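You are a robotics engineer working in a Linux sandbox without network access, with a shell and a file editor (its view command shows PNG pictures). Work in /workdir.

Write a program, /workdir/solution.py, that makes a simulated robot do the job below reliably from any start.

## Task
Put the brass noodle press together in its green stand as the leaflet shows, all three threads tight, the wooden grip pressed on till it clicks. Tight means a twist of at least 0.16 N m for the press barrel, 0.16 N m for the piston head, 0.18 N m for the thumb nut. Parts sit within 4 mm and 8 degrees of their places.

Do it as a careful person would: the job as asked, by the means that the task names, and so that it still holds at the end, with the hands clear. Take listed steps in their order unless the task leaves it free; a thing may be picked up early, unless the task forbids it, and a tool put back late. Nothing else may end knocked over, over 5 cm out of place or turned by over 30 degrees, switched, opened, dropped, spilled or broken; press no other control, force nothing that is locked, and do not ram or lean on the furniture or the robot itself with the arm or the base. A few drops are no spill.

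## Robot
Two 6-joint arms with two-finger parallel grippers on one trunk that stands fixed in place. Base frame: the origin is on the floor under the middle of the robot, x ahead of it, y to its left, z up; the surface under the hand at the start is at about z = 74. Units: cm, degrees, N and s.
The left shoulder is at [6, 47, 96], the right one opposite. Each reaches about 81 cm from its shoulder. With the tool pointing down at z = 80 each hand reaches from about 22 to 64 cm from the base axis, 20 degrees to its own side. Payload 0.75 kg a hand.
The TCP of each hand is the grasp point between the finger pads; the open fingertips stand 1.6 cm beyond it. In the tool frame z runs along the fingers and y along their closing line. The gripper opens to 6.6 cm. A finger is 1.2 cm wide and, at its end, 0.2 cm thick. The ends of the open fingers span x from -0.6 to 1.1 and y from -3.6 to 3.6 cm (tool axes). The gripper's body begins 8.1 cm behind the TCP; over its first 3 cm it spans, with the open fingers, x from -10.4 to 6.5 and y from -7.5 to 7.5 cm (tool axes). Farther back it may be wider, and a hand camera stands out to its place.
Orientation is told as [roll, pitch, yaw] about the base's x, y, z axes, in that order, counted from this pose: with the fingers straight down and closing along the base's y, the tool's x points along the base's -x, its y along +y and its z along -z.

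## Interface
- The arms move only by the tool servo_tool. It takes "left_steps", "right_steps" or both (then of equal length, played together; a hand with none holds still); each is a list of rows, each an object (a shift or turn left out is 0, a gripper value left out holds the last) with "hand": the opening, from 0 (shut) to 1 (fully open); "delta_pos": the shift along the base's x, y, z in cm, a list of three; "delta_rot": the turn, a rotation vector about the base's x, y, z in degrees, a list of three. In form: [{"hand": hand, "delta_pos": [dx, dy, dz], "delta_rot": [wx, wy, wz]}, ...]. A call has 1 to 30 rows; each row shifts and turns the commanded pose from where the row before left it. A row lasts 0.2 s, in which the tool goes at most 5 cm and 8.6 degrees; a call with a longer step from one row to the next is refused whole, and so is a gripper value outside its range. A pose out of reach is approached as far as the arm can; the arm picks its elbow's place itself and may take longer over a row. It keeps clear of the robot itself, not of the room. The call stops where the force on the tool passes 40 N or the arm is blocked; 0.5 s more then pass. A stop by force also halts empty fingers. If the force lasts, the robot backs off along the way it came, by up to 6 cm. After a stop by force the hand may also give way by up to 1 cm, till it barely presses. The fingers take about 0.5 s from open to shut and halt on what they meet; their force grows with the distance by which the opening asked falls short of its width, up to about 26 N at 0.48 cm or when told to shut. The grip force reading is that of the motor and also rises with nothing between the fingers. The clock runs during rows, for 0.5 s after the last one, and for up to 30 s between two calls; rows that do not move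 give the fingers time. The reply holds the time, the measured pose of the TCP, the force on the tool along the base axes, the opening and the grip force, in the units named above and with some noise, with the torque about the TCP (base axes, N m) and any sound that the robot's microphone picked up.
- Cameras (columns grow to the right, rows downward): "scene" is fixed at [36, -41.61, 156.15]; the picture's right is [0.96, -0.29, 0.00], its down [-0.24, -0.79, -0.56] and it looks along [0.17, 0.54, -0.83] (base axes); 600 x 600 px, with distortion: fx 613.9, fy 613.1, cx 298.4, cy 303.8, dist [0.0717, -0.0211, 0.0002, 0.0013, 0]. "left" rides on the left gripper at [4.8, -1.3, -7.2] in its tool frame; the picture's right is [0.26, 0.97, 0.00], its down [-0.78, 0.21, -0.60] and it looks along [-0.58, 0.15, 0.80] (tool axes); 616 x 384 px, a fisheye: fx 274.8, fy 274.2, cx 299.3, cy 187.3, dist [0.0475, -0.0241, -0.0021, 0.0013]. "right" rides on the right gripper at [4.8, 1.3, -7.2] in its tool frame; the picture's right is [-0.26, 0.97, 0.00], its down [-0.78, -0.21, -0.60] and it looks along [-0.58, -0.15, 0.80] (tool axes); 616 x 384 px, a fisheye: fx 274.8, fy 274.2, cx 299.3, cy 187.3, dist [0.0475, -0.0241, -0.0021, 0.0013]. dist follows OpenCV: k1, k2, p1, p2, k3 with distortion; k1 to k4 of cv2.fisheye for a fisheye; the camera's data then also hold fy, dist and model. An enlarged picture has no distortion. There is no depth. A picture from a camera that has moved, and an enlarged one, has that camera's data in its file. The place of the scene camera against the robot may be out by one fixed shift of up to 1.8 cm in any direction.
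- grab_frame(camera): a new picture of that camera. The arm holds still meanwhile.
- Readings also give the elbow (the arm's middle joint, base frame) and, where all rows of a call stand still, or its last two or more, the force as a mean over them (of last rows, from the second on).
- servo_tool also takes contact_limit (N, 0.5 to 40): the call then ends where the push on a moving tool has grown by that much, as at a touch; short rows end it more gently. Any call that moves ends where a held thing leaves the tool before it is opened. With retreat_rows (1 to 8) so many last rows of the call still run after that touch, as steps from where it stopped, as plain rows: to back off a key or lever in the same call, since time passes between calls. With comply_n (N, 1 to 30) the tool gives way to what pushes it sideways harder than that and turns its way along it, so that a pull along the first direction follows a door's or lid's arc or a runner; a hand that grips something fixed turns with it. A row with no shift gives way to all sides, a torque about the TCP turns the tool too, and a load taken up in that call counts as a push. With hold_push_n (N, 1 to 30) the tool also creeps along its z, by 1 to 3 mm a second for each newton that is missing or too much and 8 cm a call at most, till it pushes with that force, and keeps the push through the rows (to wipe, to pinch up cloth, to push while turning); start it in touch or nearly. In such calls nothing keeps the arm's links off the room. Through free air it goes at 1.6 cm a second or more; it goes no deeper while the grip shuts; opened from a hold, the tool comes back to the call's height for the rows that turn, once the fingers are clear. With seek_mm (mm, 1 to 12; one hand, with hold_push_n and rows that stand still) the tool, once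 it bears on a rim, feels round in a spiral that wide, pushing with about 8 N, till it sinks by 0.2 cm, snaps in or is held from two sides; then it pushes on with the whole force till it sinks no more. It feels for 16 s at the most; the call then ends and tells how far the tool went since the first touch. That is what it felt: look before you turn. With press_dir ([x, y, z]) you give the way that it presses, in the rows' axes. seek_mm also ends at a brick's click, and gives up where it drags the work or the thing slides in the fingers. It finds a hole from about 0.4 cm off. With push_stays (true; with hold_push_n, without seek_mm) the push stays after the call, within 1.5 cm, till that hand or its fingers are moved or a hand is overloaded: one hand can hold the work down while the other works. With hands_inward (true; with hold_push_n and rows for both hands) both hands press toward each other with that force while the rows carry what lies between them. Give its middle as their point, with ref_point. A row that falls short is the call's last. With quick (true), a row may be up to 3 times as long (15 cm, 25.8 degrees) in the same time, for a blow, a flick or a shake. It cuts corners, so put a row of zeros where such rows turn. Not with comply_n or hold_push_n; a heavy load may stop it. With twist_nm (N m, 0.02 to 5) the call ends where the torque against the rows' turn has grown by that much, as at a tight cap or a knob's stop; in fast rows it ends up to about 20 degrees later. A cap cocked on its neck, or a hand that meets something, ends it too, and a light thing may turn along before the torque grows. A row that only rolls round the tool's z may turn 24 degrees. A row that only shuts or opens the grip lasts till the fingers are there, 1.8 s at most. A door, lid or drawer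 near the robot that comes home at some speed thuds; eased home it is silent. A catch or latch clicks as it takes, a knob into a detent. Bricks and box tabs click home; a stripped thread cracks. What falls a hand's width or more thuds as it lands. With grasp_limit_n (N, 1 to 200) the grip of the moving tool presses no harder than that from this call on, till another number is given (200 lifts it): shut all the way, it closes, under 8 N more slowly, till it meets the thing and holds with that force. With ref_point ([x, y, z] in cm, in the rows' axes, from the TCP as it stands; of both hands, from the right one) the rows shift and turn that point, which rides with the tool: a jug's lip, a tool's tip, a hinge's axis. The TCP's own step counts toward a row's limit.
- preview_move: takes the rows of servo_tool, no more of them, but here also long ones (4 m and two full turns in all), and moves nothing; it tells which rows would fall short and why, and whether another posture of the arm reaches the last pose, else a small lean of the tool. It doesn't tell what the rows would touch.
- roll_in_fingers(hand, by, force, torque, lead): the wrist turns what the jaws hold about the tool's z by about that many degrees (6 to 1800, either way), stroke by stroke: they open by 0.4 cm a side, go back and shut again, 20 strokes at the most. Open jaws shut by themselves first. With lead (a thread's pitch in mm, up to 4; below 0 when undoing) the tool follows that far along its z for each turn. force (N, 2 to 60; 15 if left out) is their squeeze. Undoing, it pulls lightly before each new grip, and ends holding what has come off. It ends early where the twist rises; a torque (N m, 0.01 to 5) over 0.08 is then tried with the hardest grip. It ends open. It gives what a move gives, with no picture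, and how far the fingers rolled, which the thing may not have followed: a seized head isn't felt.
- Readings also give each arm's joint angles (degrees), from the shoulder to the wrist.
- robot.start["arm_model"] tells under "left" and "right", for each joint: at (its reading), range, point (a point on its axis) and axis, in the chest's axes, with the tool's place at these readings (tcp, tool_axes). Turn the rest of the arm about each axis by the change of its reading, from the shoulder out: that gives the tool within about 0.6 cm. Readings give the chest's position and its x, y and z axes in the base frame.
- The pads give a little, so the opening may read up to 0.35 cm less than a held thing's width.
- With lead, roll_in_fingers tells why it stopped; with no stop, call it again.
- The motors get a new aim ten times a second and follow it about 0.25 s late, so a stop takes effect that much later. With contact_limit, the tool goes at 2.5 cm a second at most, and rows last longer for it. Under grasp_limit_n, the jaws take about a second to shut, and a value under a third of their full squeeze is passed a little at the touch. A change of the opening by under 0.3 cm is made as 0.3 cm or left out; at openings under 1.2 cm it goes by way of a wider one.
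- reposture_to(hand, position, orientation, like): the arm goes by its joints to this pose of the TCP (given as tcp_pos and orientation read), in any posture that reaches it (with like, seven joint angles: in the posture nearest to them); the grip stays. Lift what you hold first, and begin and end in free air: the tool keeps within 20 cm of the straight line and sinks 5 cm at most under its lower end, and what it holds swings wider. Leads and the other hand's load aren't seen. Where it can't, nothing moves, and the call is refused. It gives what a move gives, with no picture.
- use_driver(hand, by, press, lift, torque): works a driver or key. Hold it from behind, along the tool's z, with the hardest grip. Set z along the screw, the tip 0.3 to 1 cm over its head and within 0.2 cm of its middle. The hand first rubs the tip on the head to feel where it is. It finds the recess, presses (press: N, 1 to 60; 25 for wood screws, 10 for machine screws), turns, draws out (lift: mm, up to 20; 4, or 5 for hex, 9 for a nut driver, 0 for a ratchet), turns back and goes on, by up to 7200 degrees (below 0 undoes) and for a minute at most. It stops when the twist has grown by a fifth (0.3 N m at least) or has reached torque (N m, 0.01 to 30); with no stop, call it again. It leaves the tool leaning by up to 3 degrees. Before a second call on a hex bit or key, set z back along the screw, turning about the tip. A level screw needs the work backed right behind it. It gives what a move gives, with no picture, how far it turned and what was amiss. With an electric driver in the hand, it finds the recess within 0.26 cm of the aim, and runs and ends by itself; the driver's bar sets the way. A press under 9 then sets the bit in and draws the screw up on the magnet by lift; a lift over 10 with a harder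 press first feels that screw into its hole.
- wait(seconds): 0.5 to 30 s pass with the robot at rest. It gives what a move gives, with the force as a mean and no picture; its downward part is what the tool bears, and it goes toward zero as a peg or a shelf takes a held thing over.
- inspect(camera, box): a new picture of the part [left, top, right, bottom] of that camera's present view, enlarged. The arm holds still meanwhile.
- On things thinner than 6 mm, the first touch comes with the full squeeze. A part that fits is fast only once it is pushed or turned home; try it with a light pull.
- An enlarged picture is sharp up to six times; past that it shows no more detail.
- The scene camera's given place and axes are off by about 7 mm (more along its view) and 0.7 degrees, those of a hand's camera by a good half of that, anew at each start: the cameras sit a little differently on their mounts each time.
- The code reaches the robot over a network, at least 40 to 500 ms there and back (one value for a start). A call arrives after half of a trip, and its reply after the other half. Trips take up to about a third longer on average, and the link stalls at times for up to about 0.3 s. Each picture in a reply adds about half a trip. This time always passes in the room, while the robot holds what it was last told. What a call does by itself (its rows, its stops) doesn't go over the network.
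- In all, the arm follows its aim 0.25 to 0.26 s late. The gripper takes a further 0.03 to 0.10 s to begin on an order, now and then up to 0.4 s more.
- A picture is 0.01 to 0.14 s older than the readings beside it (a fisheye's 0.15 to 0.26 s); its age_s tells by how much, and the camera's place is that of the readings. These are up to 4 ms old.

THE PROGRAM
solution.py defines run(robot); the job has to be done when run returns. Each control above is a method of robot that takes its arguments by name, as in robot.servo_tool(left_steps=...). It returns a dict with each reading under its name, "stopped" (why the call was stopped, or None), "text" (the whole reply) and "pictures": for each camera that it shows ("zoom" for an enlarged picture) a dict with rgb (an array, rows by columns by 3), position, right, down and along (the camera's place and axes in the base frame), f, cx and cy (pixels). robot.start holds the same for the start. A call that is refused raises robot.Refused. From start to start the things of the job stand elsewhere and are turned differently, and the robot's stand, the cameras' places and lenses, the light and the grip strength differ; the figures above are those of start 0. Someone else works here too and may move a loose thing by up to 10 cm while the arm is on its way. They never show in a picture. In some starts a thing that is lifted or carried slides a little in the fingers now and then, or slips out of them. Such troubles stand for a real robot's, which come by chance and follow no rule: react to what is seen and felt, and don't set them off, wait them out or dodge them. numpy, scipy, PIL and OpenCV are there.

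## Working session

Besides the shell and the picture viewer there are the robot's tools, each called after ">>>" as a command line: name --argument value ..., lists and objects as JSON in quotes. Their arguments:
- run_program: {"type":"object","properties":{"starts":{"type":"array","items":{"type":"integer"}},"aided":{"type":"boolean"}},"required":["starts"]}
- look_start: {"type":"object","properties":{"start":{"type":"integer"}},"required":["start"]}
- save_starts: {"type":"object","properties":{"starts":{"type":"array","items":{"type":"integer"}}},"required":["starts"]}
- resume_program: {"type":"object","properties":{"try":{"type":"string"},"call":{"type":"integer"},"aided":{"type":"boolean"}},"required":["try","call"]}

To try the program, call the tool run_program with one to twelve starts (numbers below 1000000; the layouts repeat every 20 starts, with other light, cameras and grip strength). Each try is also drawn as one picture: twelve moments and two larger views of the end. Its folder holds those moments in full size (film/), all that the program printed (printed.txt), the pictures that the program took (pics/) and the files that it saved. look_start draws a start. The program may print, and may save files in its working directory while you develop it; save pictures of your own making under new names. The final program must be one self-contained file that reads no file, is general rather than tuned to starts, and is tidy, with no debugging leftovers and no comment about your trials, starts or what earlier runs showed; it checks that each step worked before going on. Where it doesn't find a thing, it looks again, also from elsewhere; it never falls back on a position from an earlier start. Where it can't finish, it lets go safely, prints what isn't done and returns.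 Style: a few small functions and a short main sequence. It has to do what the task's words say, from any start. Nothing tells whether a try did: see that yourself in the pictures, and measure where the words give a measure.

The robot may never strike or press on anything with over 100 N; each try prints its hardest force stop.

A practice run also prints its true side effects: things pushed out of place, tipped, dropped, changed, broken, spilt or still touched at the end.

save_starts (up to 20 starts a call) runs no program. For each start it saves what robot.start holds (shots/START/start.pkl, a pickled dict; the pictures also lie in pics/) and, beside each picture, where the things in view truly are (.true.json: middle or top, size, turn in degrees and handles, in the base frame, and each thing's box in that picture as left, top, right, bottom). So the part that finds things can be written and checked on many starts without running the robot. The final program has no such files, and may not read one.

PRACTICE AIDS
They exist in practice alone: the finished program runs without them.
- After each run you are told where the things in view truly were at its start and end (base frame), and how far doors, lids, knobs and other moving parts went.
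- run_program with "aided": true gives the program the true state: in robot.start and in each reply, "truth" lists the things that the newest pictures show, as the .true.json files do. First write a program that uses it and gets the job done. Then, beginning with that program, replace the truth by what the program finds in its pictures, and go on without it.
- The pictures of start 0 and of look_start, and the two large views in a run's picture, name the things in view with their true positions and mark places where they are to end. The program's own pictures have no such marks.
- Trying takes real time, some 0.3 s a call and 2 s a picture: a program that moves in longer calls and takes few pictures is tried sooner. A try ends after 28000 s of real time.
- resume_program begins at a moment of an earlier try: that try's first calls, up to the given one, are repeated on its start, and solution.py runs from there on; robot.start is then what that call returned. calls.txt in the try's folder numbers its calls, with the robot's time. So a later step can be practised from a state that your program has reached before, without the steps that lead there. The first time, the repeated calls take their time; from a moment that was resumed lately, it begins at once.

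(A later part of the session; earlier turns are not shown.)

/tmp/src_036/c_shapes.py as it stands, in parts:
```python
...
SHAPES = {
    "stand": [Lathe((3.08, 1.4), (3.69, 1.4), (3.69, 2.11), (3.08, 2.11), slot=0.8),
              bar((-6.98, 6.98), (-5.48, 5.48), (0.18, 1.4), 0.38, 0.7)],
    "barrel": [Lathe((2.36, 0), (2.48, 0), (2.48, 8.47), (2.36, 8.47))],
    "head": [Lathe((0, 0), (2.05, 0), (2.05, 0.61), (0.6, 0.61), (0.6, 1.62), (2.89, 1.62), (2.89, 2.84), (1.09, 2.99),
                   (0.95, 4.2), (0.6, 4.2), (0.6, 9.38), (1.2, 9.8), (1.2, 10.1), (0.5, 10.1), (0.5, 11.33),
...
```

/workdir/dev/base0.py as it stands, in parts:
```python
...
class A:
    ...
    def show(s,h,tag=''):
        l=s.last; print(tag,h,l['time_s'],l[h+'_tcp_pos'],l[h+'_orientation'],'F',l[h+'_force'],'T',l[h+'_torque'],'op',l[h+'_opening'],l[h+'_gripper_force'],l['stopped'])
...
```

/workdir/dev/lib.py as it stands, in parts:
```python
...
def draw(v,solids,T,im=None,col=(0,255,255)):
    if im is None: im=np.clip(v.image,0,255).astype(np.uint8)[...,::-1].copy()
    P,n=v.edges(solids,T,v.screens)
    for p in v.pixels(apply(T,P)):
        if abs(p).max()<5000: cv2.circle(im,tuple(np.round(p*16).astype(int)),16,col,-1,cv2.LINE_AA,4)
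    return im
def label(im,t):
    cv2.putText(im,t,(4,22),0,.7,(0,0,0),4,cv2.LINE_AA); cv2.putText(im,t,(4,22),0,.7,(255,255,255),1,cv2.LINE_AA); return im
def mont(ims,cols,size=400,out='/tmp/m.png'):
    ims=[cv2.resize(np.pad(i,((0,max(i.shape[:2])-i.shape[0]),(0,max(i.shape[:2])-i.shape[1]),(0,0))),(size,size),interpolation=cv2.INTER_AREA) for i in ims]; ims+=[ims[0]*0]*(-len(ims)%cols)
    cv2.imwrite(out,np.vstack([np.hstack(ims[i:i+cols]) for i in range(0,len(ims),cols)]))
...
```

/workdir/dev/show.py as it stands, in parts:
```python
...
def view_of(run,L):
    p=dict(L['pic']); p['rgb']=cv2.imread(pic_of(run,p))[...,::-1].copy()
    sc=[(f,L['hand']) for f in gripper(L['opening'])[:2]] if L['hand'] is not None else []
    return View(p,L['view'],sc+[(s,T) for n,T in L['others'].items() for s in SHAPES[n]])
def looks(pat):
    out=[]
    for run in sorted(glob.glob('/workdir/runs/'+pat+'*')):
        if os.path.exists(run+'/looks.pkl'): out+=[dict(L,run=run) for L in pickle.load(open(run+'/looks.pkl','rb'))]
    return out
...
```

```bash
cd /workdir; echo "--- start 5 nut"; grep -E "stroke .* nut|ladder|look.*nut" runs/037_start5/notes.txt | tail -32 | cut -c1-190; echo "--- start 4"; sed -n '/^fit.*disc/,$p' runs/037_start4/notes.txt | head -48 | cut -c1-190
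```

```text
--- start 5 nut
    stroke 640 nut left from 1 asked 90 0.13 hand 90  | nut 88 crank 0 head 0 barrel 0 ring 0 | tilt 0 [51.2, 4.1, 95.8] miss [-0.05  0.06  0.34] grip 25.1
    stroke 644 nut left from 1 asked 90 0.13 hand 89  | nut 92 crank 0 head 0 barrel 0 ring 0 | tilt 0 [51.2, 4.1, 95.8] miss [-0.11  0.01  0.29] grip 26.3
    stroke 648 nut left from 1 asked 90 0.13 hand 90  | nut 88 crank 0 head 0 barrel 0 ring 0 | tilt 0 [51.2, 4.1, 95.8] miss [-0.06  0.11  0.02] grip 26.5
    stroke 652 nut left from 1 asked 90 0.13 hand 89  | nut 91 crank 0 head 0 barrel 0 ring 0 | tilt 0 [51.2, 4.1, 95.8] miss [-0.07 -0.    0.13] grip 26.4
    stroke 656 nut left from 1 asked 90 0.13 hand 90  | nut 89 crank 0 head 0 barrel 0 ring 0 | tilt 0 [51.2, 4.1, 95.7] miss [-0.04 -0.03  0.29] grip 26.4
    stroke 660 nut left from 1 asked 90 0.13 hand 90  | nut 92 crank 0 head 0 barrel 0 ring 0 | tilt 0 [51.2, 4.1, 95.7] miss [-0.03  0.03  0.28] grip 26.3
    stroke 664 nut left from 1 asked 90 0.13 hand 90  | nut 88 crank 0 head 0 barrel 0 ring 0 | tilt 0 [51.2, 4.1, 95.7] miss [-0.1   0.05  0.21] grip 25.7
    stroke 668 nut left from 1 asked 90 0.13 hand 90  | nut 92 crank 0 head 0 barrel 0 ring 0 | tilt 0 [51.2, 4.1, 95.7] miss [-0.06  0.03  0.11] grip 25.8
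    stroke 672 nut left from 1 asked 90 0.13 hand 89  | nut 89 crank 0 head 0 barrel 0 ring 0 | tilt 0 [51.2, 4.1, 95.6] miss [-0.05  0.03  0.06] grip 26.1
    stroke 676 nut left from 1 asked 90 0.13 hand 90  | nut 91 crank 0 head 0 barrel 0 ring 0 | tilt 0 [51.2, 4.1, 95.6] miss [-0.09 -0.01  0.2 ] grip 25.9
    stroke 680 nut left from 1 asked 90 0.13 hand 89  | nut 88 crank 0 head 0 barrel 0 ring 0 | tilt 0 [51.3, 4.1, 95.6] miss [-0.12  0.01  0.04] grip 25.7
    stroke 684 nut left from 1 asked 90 0.13 hand 90  | nut 92 crank 0 head 0 barrel 0 ring 0 | tilt 0 [51.2, 4.1, 95.6] miss [0.   0.06 0.29] grip 26.2
    stroke 688 nut left from 1 asked 90 0.13 hand 89  | nut 88 crank 0 head 0 barrel 0 ring 0 | tilt 0 [51.2, 4.1, 95.5] miss [-0.1   0.04  0.17] grip 26.2
    stroke 692 nut left from 1 asked 90 0.13 hand 89  | nut 91 crank 0 head 0 barrel 0 ring 0 | tilt 0 [51.2, 4.1, 95.5] miss [-0.04 -0.01  0.21] grip 25.9
    stroke 696 nut left from 1 asked 90 0.13 hand 27 STOP | nut 13 crank -1 head 0 barrel -1 ring -1 | tilt 0 [51.1, 4.2, 95.5] miss [-0.1  -0.11 -0.13] grip 26.3
    stroke 701 nut left from -68 asked 15 0.13 hand 8 STOP | nut 9 crank 1 head 0 barrel 1 ring 1 | tilt 0 [51.3, 4.0, 95.5] miss [-0.17  0.16  0.15] grip 26.4
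   nip before ladder
    stroke 705 nut left from 2 asked 15 - hand 14  | nut 5 crank 0 head 0 barrel 0 ring 0 | tilt 0 [51.2, 4.1, 95.5] miss [ 0.12 -0.07 -0.12] grip 26.4
    stroke 709 nut left from 2 asked 15 - hand 15  | nut 1 crank 0 head 0 barrel 0 ring 0 | tilt 0 [51.2, 4.1, 95.5] miss [ 0.11 -0.06 -0.06] grip 25.8
    stroke 713 nut left from 1 asked 15 - hand 15  | nut 0 crank 0 head 0 barrel 0 ring 0 | tilt 0 [51.2, 4.1, 95.5] miss [ 0.1  -0.04  0.21] grip 26.0
   ladder
    stroke 717 nut left from 2 asked 15 0.2 hand 8 STOP | nut 0 crank 0 head 0 barrel 0 ring -1 | tilt 1 [51.1, 4.2, 95.5] miss [ 0.12 -0.12 -0.01] grip 25.8
    stroke 722 nut left from 2 asked 15 0.3 hand 14  | nut 1 crank 0 head 1 barrel 0 ring 1 | tilt 0 [51.2, 4.1, 95.5] miss [-0.03 -0.03 -0.15] grip 25.0
    stroke 729 nut left from -36 asked 15 0.2 hand 12 STOP | nut 0 crank 0 head 0 barrel 0 ring 0 | tilt 0 [51.3, 4.1, 95.5] miss [-0.12  0.1  -0.01] grip 26.5
    stroke 735 nut left from -36 asked 15 0.3 hand 14  | nut 0 crank 0 head 0 barrel 0 ring 0 | tilt 0 [51.2, 4.1, 95.5] miss [-0.12  0.15 -0.19] grip 26.1
    stroke 740 nut left from -69 asked 15 0.2 hand 11 STOP | nut -1 crank -1 head -1 barrel -1 ring -1 | tilt 0 [51.3, 4.0, 95.5] miss [-0.14 -0.06  0.38] grip 26.0
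    stroke 744 nut left from -69 asked 15 0.3 hand 14  | nut 2 crank 1 head 1 barrel 1 ring 1 | tilt 0 [51.2, 4.0, 95.5] miss [ 0.01 -0.22  0.11] grip 25.9
   ladder done
    stroke 748 nut left from 2 asked 15 - hand 14  | nut 0 crank 0 head 0 barrel 0 ring 0 | tilt 0 [51.2, 4.1, 95.5] miss [ 0.06 -0.06 -0.11] grip 25.7
    stroke 752 nut left from 1 asked 15 - hand 14  | nut 0 crank 0 head 0 barrel 0 ring 0 | tilt 0 [51.2, 4.1, 95.5] miss [ 0.04 -0.06 -0.02] grip 26.3
    stroke 756 nut left from 1 asked 15 - hand 14  | nut 1 crank 0 head 0 barrel 0 ring 0 | tilt 0 [51.2, 4.1, 95.5] miss [ 0.02 -0.04 -0.03] grip 25.9
  look 759 left nut  True m=0.49 moved [-0.1   0.06  0.06 -0.13 -0.53 -0.  ] sd [0.01 0.03 0.02] ERR [-0.2   0.07  0.11  0.    0.07  0.  ]
--- start 4
fit ['', 'disc'] call 72 t=None
locate ['', 'disc'] call 72 t=None
  look 74 left disc  True m=0.71 moved [-0.1   0.03  0.01 -0.   -0.07  0.  ] sd [0.01 0.01 0.04] ERR [ 0.07 -0.01 -0.02  0.    0.36  0.  ]
pick ['', 'disc'] call 74 t=None
plan ['', 'disc'] call 74 t=None
   plan left heading -86 turn 135
    grip left calls 75-75 6.6 -> 6.59 TRUE [48.1, 31.0, 76.0] yaw -90.0 tilt 0
  look 77 left disc  True m=0.63 moved [-0.04 -0.01 -0.01 -0.08  0.07 -0.  ] sd [0.   0.01 0.02] ERR [ 0.04 -0.02 -0.03  0.    0.35  0.  ]
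    settle left calls 78-82 miss [-0.04  0.01 -0.03] rot [0.08 0.66 0.24]
  look 83 left disc  True m=0.58 moved [-0.01  0.01  0.01 -0.01  0.04 -0.  ] sd [0.   0.01 0.01] ERR [ 0.03 -0.01 -0.02  0.    0.33  0.  ]
    settle left calls 84-83 miss [-0.04 -0.08  0.05] rot [0.05 0.68 0.31]
    lower left calls 84-87 miss [ 0.1  -0.06  0.01] F [-2.2 -0.5  3.3]
    grip left calls 88-88 0 -> 4.64 TRUE [48.1, 31.0, 76.0] yaw -90.0 tilt 0
place ['', 'disc', 135] call 88 t=168.6
set_down ['', 'disc', 135] call 89 t=173.9
  look 90 left disc held True m=0.70 moved [ 0.11 -0.09  0.02 -0.06  0.26  0.01] sd [0.01 0.02 0.02] ERR [-0.01 -0.02  0.04  0.    0.19  0.  ]
  look 91 left ring  True m=0.59 moved [-0.03 -0.02 -0.02  0.16  0.21 -0.02] sd [0.01 0.01 0.01] ERR [ 0.02 -0.06  0.05 -0.15  0.19  0.  ]
    settle left calls 92-95 miss [ 0.09 -0.02 -0.08] rot [0.27 0.02 0.51]
  look 96 left disc held True m=0.74 moved [-0.01 -0.01 -0.08  0.03  0.01 -0.05] sd [0.01 0.02 0.01] ERR [ 0.02 -0.05  0.05  0.    0.41  0.  ]
  look 97 left ring  True m=0.62 moved [ 0.01  0.02 -0.04  0.12  0.22  0.07] sd [0.01 0.01 0.01] ERR [ 0.04 -0.05  0.01 -0.09  0.42  0.  ]
    settle left calls 98-99 miss [-0.03 -0.02  0.04] rot [0.3  0.02 0.51]
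    lower left calls 100-102 miss [-0.09 -0.08 -0.06] F [-0.1 -0.5  4.6]
  look 103 left disc held True m=0.82 moved [-0.02  0.01 -0.09  0.04 -0.01 -0.01] sd [0.01 0.02 0.02] ERR [-0.01 -0.05 -0.02  0.    0.52  0.  ]
   seated True
    grip left calls 104-104 6.3 -> 6.28 TRUE [51.2, 4.2, 77.3] yaw -50.0 tilt 17
  look 107 left disc  False m=0.26 moved [ 0.86  0.21  0.12 -0.99  2.66  0.02] sd [0.01 0.04 0.04] ERR [ 0.79  0.07 -0.47  0.    2.66 17.  ]
place TROUBLE the disc is not in its place call 107
fit TROUBLE the disc is not in its place call 107
let_go [''] call 107 t=None
    grip left calls 108-108 6.6 -> 6.59 TRUE [51.2, 4.2, 77.3] yaw -51.0 tilt 17
    grip left calls 110-110 6.6 -> 6.59 TRUE [51.2, 4.2, 77.3] yaw -51.0 tilt 17
    grip right calls 111-111 6.6 -> 6.59 TRUE [51.2, 4.2, 77.3] yaw -51.0 tilt 17
fit ['', 'disc'] call 111 t=207.6
locate ['', 'disc'] call 111 t=207.6
  look 113 left disc  True m=0.46 moved [-0.03  0.56  1.13  6.72 -7.4   0.05] sd [0.01 0.03 0.05] ERR [-0.11  0.41  0.54  0.   10.1  17.  ]
pick ['', 'disc'] call 113 t=None
plan ['', 'disc'] call 113 t=None
   plan left heading -29 turn 120
    grip left calls 114-114 6.6 -> 6.59 TRUE [51.2, 4.2, 77.3] yaw -51.0 tilt 17
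  look 116 left disc  True m=0.44 moved [-0.13 -0.1  -0.2   0.54 -0.78 -0.02] sd [0.01 0.01 0.02] ERR [-0.24  0.3   0.33  0.   11.04 17.  ]
    settle left calls 117-119 miss [-0.06  0.02  0.  ] rot [-0.2  -0.21  0.74]
  look 120 left disc  True m=0.37 moved [-0.03 -0.02  0.01 -0.29 -0.05 -0.05] sd [0.01 0.02 0.02] ERR [-0.27  0.28  0.34  0.   10.9  17.  ]
    settle left calls 121-120 miss [-0.05 -0.    0.1 ] rot [-0.26 -0.19  0.69]
    lower left calls 121-123 miss [ 0.07 -0.18 -0.03] F [-4.5  5.   3.4]
    grip left calls 124-124 0 -> 5.66 TRUE [51.3, 4.3, 77.4] yaw -47.0 tilt 16
pick TROUBLE the fingers missed the disc call 124
fit TROUBLE the fingers missed the disc call 124
let_go [''] call 124 t=240.5
```

```bash
cd /workdir && echo "--- start 18"; sed -n '/^fit.*disc/,$p' runs/037_start18/notes.txt | head -60 | cut -c1-190; echo "--- start 7"; sed -n '/^fit.*nut/,$p' runs/037_start7/notes.txt | head -48 | cut -c1-190
```

```text
--- start 18
fit ['', 'disc'] call 74 t=None
locate ['', 'disc'] call 74 t=None
  look 76 left disc  True m=0.62 moved [-0.01 -0.22 -0.25 -0.05 -0.07 -0.  ] sd [0.01 0.01 0.04] ERR [-0.11 -0.05 -0.05  0.    0.4   0.  ]
pick ['', 'disc'] call 76 t=None
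plan ['', 'disc'] call 76 t=None
   plan left heading -86 turn 135
    grip left calls 77-77 6.6 -> 6.6 TRUE [48.1, 31.0, 76.0] yaw -90.0 tilt 0
  look 79 left disc  True m=0.48 moved [ 0.07  0.02  0.04 -0.14  0.11 -0.  ] sd [0.   0.01 0.02] ERR [-0.03 -0.02 -0.01  0.    0.31  0.  ]
    settle left calls 80-82 miss [-0.02  0.04 -0.03] rot [0.06 0.26 0.43]
  look 83 left disc  True m=0.48 moved [-0.02 -0.04  0.   -0.04  0.05 -0.  ] sd [0.   0.01 0.01] ERR [-0.05 -0.06 -0.01  0.    0.29  0.  ]
    settle left calls 84-84 miss [ 0.08 -0.02  0.09] rot [0.07 0.17 0.57]
    lower left calls 85-88 miss [ 0.23 -0.09  0.19] F [-5.2  1.   4.6]
    grip left calls 89-89 0 -> 4.64 TRUE [48.0, 31.0, 76.0] yaw -90.0 tilt 1
place ['', 'disc', 135] call 89 t=169.4
   >> 90 servo_tool heard: thud | stopped in row 9 (left hand): the held thing left the tool; the commanded pose is now the measured one
place TROUBLE the left arm was stopped: stopped in row 9 (left hand): the held thing left the tool; the commanded pose is now the measured one call 90
fit TROUBLE the left arm was stopped: stopped in row 9 (left hand): the held thing left the tool; the commanded pose is now the measured one call 90
let_go [''] call 90 t=172.4
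    grip left calls 91-91 0 -> 0.0 TRUE [48.0, 27.9, 75.6] yaw -123.0 tilt 14
    grip left calls 92-92 1.5 -> 1.5 TRUE [48.0, 27.9, 75.6] yaw -123.0 tilt 14
    grip left calls 94-94 6.6 -> 6.58 TRUE [48.0, 27.9, 75.6] yaw -123.0 tilt 14
    grip right calls 95-95 6.6 -> 6.6 TRUE [48.0, 27.9, 75.6] yaw -123.0 tilt 14
fit ['', 'disc'] call 95 t=181.4
locate ['', 'disc'] call 95 t=181.4
  look 98 left disc  False m=0.22 moved [-0.04 -3.23 -0.69  0.2  -0.19 -0.  ] sd [0.03 0.02 0.1 ] ERR [ 0.03 -0.19  0.51  0.    0.43 14.  ]
survey ['', '', False] call 98 t=None
   found disc (array([47.97, 28.26, 74.96]), 0)
  look 110 left disc  False m=0.27 moved [-0.01 -0.44  0.7   0.24 -0.39 -0.  ] sd [0.03 0.01 0.08] ERR [-0.05 -0.09  0.97  0.    0.67 14.  ]
survey ['', '', True] call 110 t=None
   found disc (array([47.97, 27.92, 75.43]), 0)
  look 131 left disc  False m=0.26 moved [ 0.03 -0.1   0.01  0.34 -0.38 -0.  ] sd [0.02 0.01 0.08] ERR [ 0.   -0.08  0.75  0.    0.75 14.  ]
locate TROUBLE the disc is not to be seen call 131
fit TROUBLE the disc is not to be seen call 131
let_go [''] call 131 t=None
    grip left calls 133-133 6.6 -> 6.58 TRUE [48.0, 27.9, 75.6] yaw -123.0 tilt 14
    grip right calls 134-134 6.6 -> 6.6 TRUE [48.0, 27.9, 75.6] yaw -123.0 tilt 14
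fit ['', 'disc'] call 134 t=241.6
locate ['', 'disc'] call 134 t=241.6
  look 137 left disc  True m=0.31 moved [-0.06 -0.12  0.36  0.45 -0.49 -0.  ] sd [0.03 0.02 0.09] ERR [-0.09 -0.09  1.09  0.    0.89 14.  ]
pick ['', 'disc'] call 137 t=None
plan ['', 'disc'] call 137 t=None
   plan left heading 40 turn 5
    grip left calls 138-138 6.6 -> 6.58 TRUE [48.0, 27.9, 75.6] yaw -123.0 tilt 14
  look 141 left disc  False m=0.18 moved [-0.04  0.11 -0.7   0.15 -0.25 -0.  ] sd [0.02 0.02 0.04] ERR [-0.13  0.02  0.39  0.    1.18 14.  ]
pick TROUBLE the disc is no longer under the hand call 141
fit TROUBLE the disc is no longer under the hand call 141
let_go [''] call 141 t=None
    grip left calls 143-143 6.6 -> 6.58 TRUE [48.0, 27.9, 75.6] yaw -123.0 tilt 14
    grip right calls 144-144 6.6 -> 6.6 TRUE [48.0, 27.9, 75.6] yaw -123.0 tilt 14
fit ['', 'disc'] call 144 t=260.2
locate ['', 'disc'] call 144 t=260.2
  look 147 left disc  True m=0.28 moved [ 0.03  0.02 -0.13  0.92 -0.6   0.  ] sd [0.03 0.02 0.08] ERR [-0.06 -0.08  0.96  0.    1.92 14.  ]
pick ['', 'disc'] call 147 t=None
plan ['', 'disc'] call 147 t=None
   plan left heading 40 turn 5
    grip left calls 148-148 6.6 -> 6.58 TRUE [48.0, 27.9, 75.6] yaw -123.0 tilt 14
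  look 151 left disc  False m=0.21 moved [ 0.02  0.13 -0.71  1.14 -0.55  0.01] sd [0.01 0.02 0.03] ERR [-0.04  0.05 -0.55  0.    3.13 14.  ]
pick TROUBLE the disc is no longer under the hand call 151
fit TROUBLE the disc is no longer under the hand call 151
let_go [''] call 151 t=None
--- start 7
fit ['', 'nut'] call 486 t=None
locate ['', 'nut'] call 486 t=None
  look 488 right nut  True m=0.43 moved [ 0.39 -0.16 -0.11  0.01  0.01  0.  ] sd [0.05 0.02 0.11] ERR [ 0.34  0.02 -0.3   0.    0.35  0.  ]
pick ['', 'nut'] call 488 t=None
plan ['', 'nut'] call 488 t=None
   plan right heading 70 turn 70
    grip right calls 489-489 4.75 -> 4.72 TRUE [55.2, -24.0, 75.8] yaw -90.0 tilt 0
  look 492 right nut  False m=0.02 moved [ 0.35 -0.02  0.16  0.   -0.01  0.  ] sd [0.03 0.05 0.05] ERR [-7.21 -5.9  -0.14  0.    0.35  0.  ]
pick TROUBLE the nut is no longer under the hand call 492
fit TROUBLE the nut is no longer under the hand call 492
let_go [''] call 492 t=None
    grip left calls 493-493 6.6 -> 6.6 TRUE [63.1, -18.1, 75.8] yaw -90.0 tilt 0
    grip right calls 494-494 6.22 -> 6.22 TRUE [63.1, -18.1, 75.8] yaw -90.0 tilt 0
    grip right calls 496-496 6.6 -> 6.6 TRUE [63.1, -18.1, 75.8] yaw -90.0 tilt 0
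fit ['', 'nut'] call 496 t=1326.8
locate ['', 'nut'] call 496 t=1326.8
  look 499 right nut  False m=0.02 moved [ 1.16  0.17  0.18  0.    0.   -0.  ] sd [0.15 0.07 0.35] ERR [-6.4  -5.7  -0.11  0.    0.34  0.  ]
survey ['', '', False] call 499 t=None
   found nut (array([48.32, 30.91, 74.81]), 0)
  look 511 left nut  True m=0.45 moved [-0.76  0.36  1.79  0.05 -0.08 -0.  ] sd [0.05 0.02 0.13] ERR [-15.55  49.38   1.7    0.     0.39   0.  ]
pick ['', 'nut'] call 511 t=None
plan ['', 'nut'] call 511 t=None
   plan left heading 34 turn 35
    grip left calls 512-512 4.75 -> 4.8 TRUE [63.1, -18.1, 75.8] yaw -90.0 tilt 0
  look 515 left nut  False m=0.25 moved [ 0.14 -0.8  -0.17  0.    0.08 -0.  ] sd [0.04 0.03 0.05] ERR [-15.41  48.58   1.53   0.     0.33   0.  ]
pick TROUBLE the nut is no longer under the hand call 515
fit TROUBLE the nut is no longer under the hand call 515
let_go [''] call 515 t=None
    grip left calls 516-516 6.3 -> 6.3 TRUE [63.1, -18.1, 75.8] yaw -90.0 tilt 0
    grip left calls 518-518 6.6 -> 6.6 TRUE [63.1, -18.1, 75.8] yaw -90.0 tilt 0
    grip right calls 519-519 6.6 -> 6.6 TRUE [63.1, -18.1, 75.8] yaw -90.0 tilt 0
fit ['', 'nut'] call 519 t=1371.2
locate ['', 'nut'] call 519 t=1371.2
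  look 521 left nut  True m=0.42 moved [-0.08  0.01  0.19 -0.12 -0.17 -0.  ] sd [0.04 0.02 0.1 ] ERR [-15.64  49.39   1.89   0.     0.6    0.  ]
pick ['', 'nut'] call 521 t=None
plan ['', 'nut'] call 521 t=None
   plan left heading 34 turn 35
    grip left calls 522-522 4.75 -> 4.8 TRUE [63.1, -18.1, 75.8] yaw -90.0 tilt 0
  look 525 left nut  False m=0.25 moved [ 0.22 -0.81 -0.26  0.09  0.21 -0.  ] sd [0.04 0.03 0.05] ERR [-15.41  48.58   1.63   0.     0.38   0.  ]
pick TROUBLE the nut is no longer under the hand call 525
fit TROUBLE the nut is no longer under the hand call 525
let_go [''] call 525 t=None
    grip left calls 526-526 6.3 -> 6.3 TRUE [63.1, -18.1, 75.8] yaw -90.0 tilt 0
    grip left calls 528-528 6.6 -> 6.6 TRUE [63.1, -18.1, 75.8] yaw -90.0 tilt 0
    grip right calls 529-529 6.6 -> 6.6 TRUE [63.1, -18.1, 75.8] yaw -90.0 tilt 0
fit ['', 'nut'] call 529 t=1396.2
locate ['', 'nut'] call 529 t=1396.2
  look 531 left nut  True m=0.42 moved [-0.04  0.04  0.09 -0.11 -0.27 -0.  ] sd [0.04 0.02 0.1 ] ERR [-15.69  49.43   1.98   0.     0.88   0.  ]
```

```bash
cd /workdir && sed -n '/^fit.*crank/,$p' runs/037_start8/notes.txt | grep -v "grip left\|^plan\|settle" | head -62 | cut -c1-200; python3 - <<'E'
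exec(open('/workdir/dev/show.py').read().split("if __name__")[0])
ims=[]
for pat,calls in (('037_start4',(83,103,107,113,116)),('037_start18',(83,98,131,141)),('037_start7',(488,511,515))):
    for L in looks(pat):
        if L['call'] in calls and L['run'].endswith(pat):
            v=view_of(L['run'],L); ims.append(label(draw(v,SHAPES[L['name']],L['T']),f"{pat[4:]} {L['call']} {L['name']} {L['match']:.2f}"))
mont(ims,4,420)
E
```

```text
fit ['', 'crank'] call 488 t=None
locate ['', 'crank'] call 488 t=None
survey ['', '', False] call 488 t=None
   found crank None
survey ['', '', True] call 497 t=None
   found crank (array([ 47.2 , -13.31,  74.73]), -78)
  look 519 right crank  True m=0.63 moved [-0.    0.02  0.3   0.14  0.   -0.14] sd [0.01 0.02 0.05] ERR [-0.    0.02  0.13  0.11  0.3   0.  ]
pick ['', 'crank'] call 519 t=None
   plan right heading 94 turn 0
    grip right calls 520-520 4.46 -> 4.51 TRUE [47.2, -13.3, 76.7] yaw -78.0 tilt 0
  look 522 right crank  True m=0.68 moved [-0.06  0.04  0.02 -0.18 -0.14 -0.17] sd [0.02 0.01 0.01] ERR [-0.07  0.06  0.15 -0.06  0.49  0.  ]
  look 526 right crank  True m=0.71 moved [ 0.01  0.03  0.    0.    0.12 -0.03] sd [0.01 0.   0.01] ERR [-0.05  0.09  0.16 -0.09  0.47  0.  ]
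    lower right calls 527-530 miss [ 0.01  0.07 -0.06] F [-7.7 -3.7  6. ]
    grip right calls 531-531 0 -> 2.21 TRUE [47.2, -13.2, 76.7] yaw -78.0 tilt 0
place ['', 'crank', 0] call 531 t=1162.3
   >> 532 servo_tool stopped in row 5 (right hand): the held thing left the tool; the commanded pose is now the measured one
place TROUBLE the right arm was stopped: stopped in row 5 (right hand): the held thing left the tool; the commanded pose is now the measured one call 532
fit TROUBLE the right arm was stopped: stopped in row 5 (right hand): the held thing left the tool; the commanded pose is now the measured one call 532
let_go [''] call 532 t=1164.3
    grip right calls 533-533 0 -> 0.0 TRUE [50.5, -12.1, 76.0] yaw -76.0 tilt 90
    grip right calls 535-535 1.5 -> 1.51 TRUE [50.5, -12.1, 76.0] yaw -76.0 tilt 90
    grip right calls 537-537 6.6 -> 6.61 TRUE [50.5, -12.1, 76.0] yaw -76.0 tilt 90
fit ['', 'crank'] call 537 t=1175.0
locate ['', 'crank'] call 537 t=1175.0
  look 540 right crank  True m=0.38 moved [ 2.25  0.54  0.    0.34 -0.41  2.44] sd [0.02 0.04 0.08] ERR [-1.12 -0.58  0.56  0.35  0.43 90.  ]
pick ['', 'crank'] call 540 t=None
   plan right heading 98 turn 0
    grip right calls 541-541 4.46 -> 4.51 TRUE [50.5, -12.1, 76.0] yaw -76.0 tilt 90
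  look 544 right crank  False m=0.23 moved [-0.03  0.6   0.17 -0.14  0.34  0.46] sd [0.05 0.01 0.03] ERR [-1.13  0.02  0.72  0.8   0.27 90.  ]
pick TROUBLE the crank is no longer under the hand call 544
fit TROUBLE the crank is no longer under the hand call 544
let_go [''] call 544 t=None
    grip right calls 546-546 6.01 -> 5.99 TRUE [50.5, -12.1, 76.0] yaw -76.0 tilt 90
    grip right calls 548-548 6.6 -> 6.61 TRUE [50.5, -12.1, 76.0] yaw -76.0 tilt 90
fit ['', 'crank'] call 548 t=1205.3
locate ['', 'crank'] call 548 t=1205.3
  look 551 right crank  True m=0.37 moved [ 0.07  0.04 -0.3   0.69  0.13  0.18] sd [0.02 0.03 0.08] ERR [-1.04 -0.56  0.26  0.52  0.63 90.  ]
pick ['', 'crank'] call 551 t=None
   plan right heading 98 turn 0
    grip right calls 552-552 4.46 -> 4.51 TRUE [50.5, -12.1, 76.0] yaw -76.0 tilt 90
  look 555 right crank  True m=0.23 moved [-0.13  0.62  0.46 -0.29  0.12  0.52] sd [0.04 0.01 0.02] ERR [-1.16  0.07  0.71  1.04  0.32 90.  ]
  look 560 right crank  True m=0.28 moved [-0.09  0.16  0.4  -0.39 -0.48  0.26] sd [0.02 0.01 0.01] ERR [-1.1   0.02  0.61  1.6   1.34 90.  ]
    lower right calls 562-566 miss [-0.01  0.03  0.04] F [-9.5 -2.9  5.2]
    grip right calls 567-567 0 -> 1.48 TRUE [50.7, -12.2, 76.0] yaw -82.0 tilt 91
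pick TROUBLE the fingers missed the crank call 567
fit TROUBLE the fingers missed the crank call 567
let_go [''] call 567 t=1245.9
    grip right calls 569-569 2.98 -> 3.0 TRUE [50.7, -12.2, 76.0] yaw -82.0 tilt 90
    grip right calls 571-571 6.6 -> 6.58 TRUE [50.7, -12.2, 76.0] yaw -82.0 tilt 90
fit ['', 'crank'] call 571 t=1256.1
locate ['', 'crank'] call 571 t=1256.1
  look 574 right crank  True m=0.34 moved [ 0.07 -0.45 -0.12  0.4   0.12 -6.84] sd [0.02 0.03 0.08] ERR [-1.15 -0.36  0.34  1.08  1.4  90.  ]
pick ['', 'crank'] call 574 t=None
   plan right heading 88 turn 0
    grip right calls 575-575 4.46 -> 4.48 TRUE [50.7, -12.2, 76.0] yaw -82.0 tilt 90
  look 578 right crank  True m=0.26 moved [-0.04  0.59  0.41  0.65  0.37  1.08] sd [0.03 0.01 0.02] ERR [-1.18  0.22  0.74  2.16  1.71 90.  ]
  look 583 right crank  True m=0.28 moved [-0.2  -0.12 -0.01 -0.4  -0.21 -1.3 ] sd [0.02 0.01 0.01] ERR [-1.13 -0.24  0.3   1.04  1.33 90.  ]
    lower right calls 585-593 miss [-0.31 -0.13 -0.05] F [0.1 0.9 1.9]
    grip right calls 594-594 0 -> 1.48 TRUE [50.9, -12.3, 76.0] yaw -92.0 tilt 90
pick TROUBLE the fingers missed the crank call 594
fit TROUBLE the fingers missed the crank call 594
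let_go [''] call 594 t=1303.0
```

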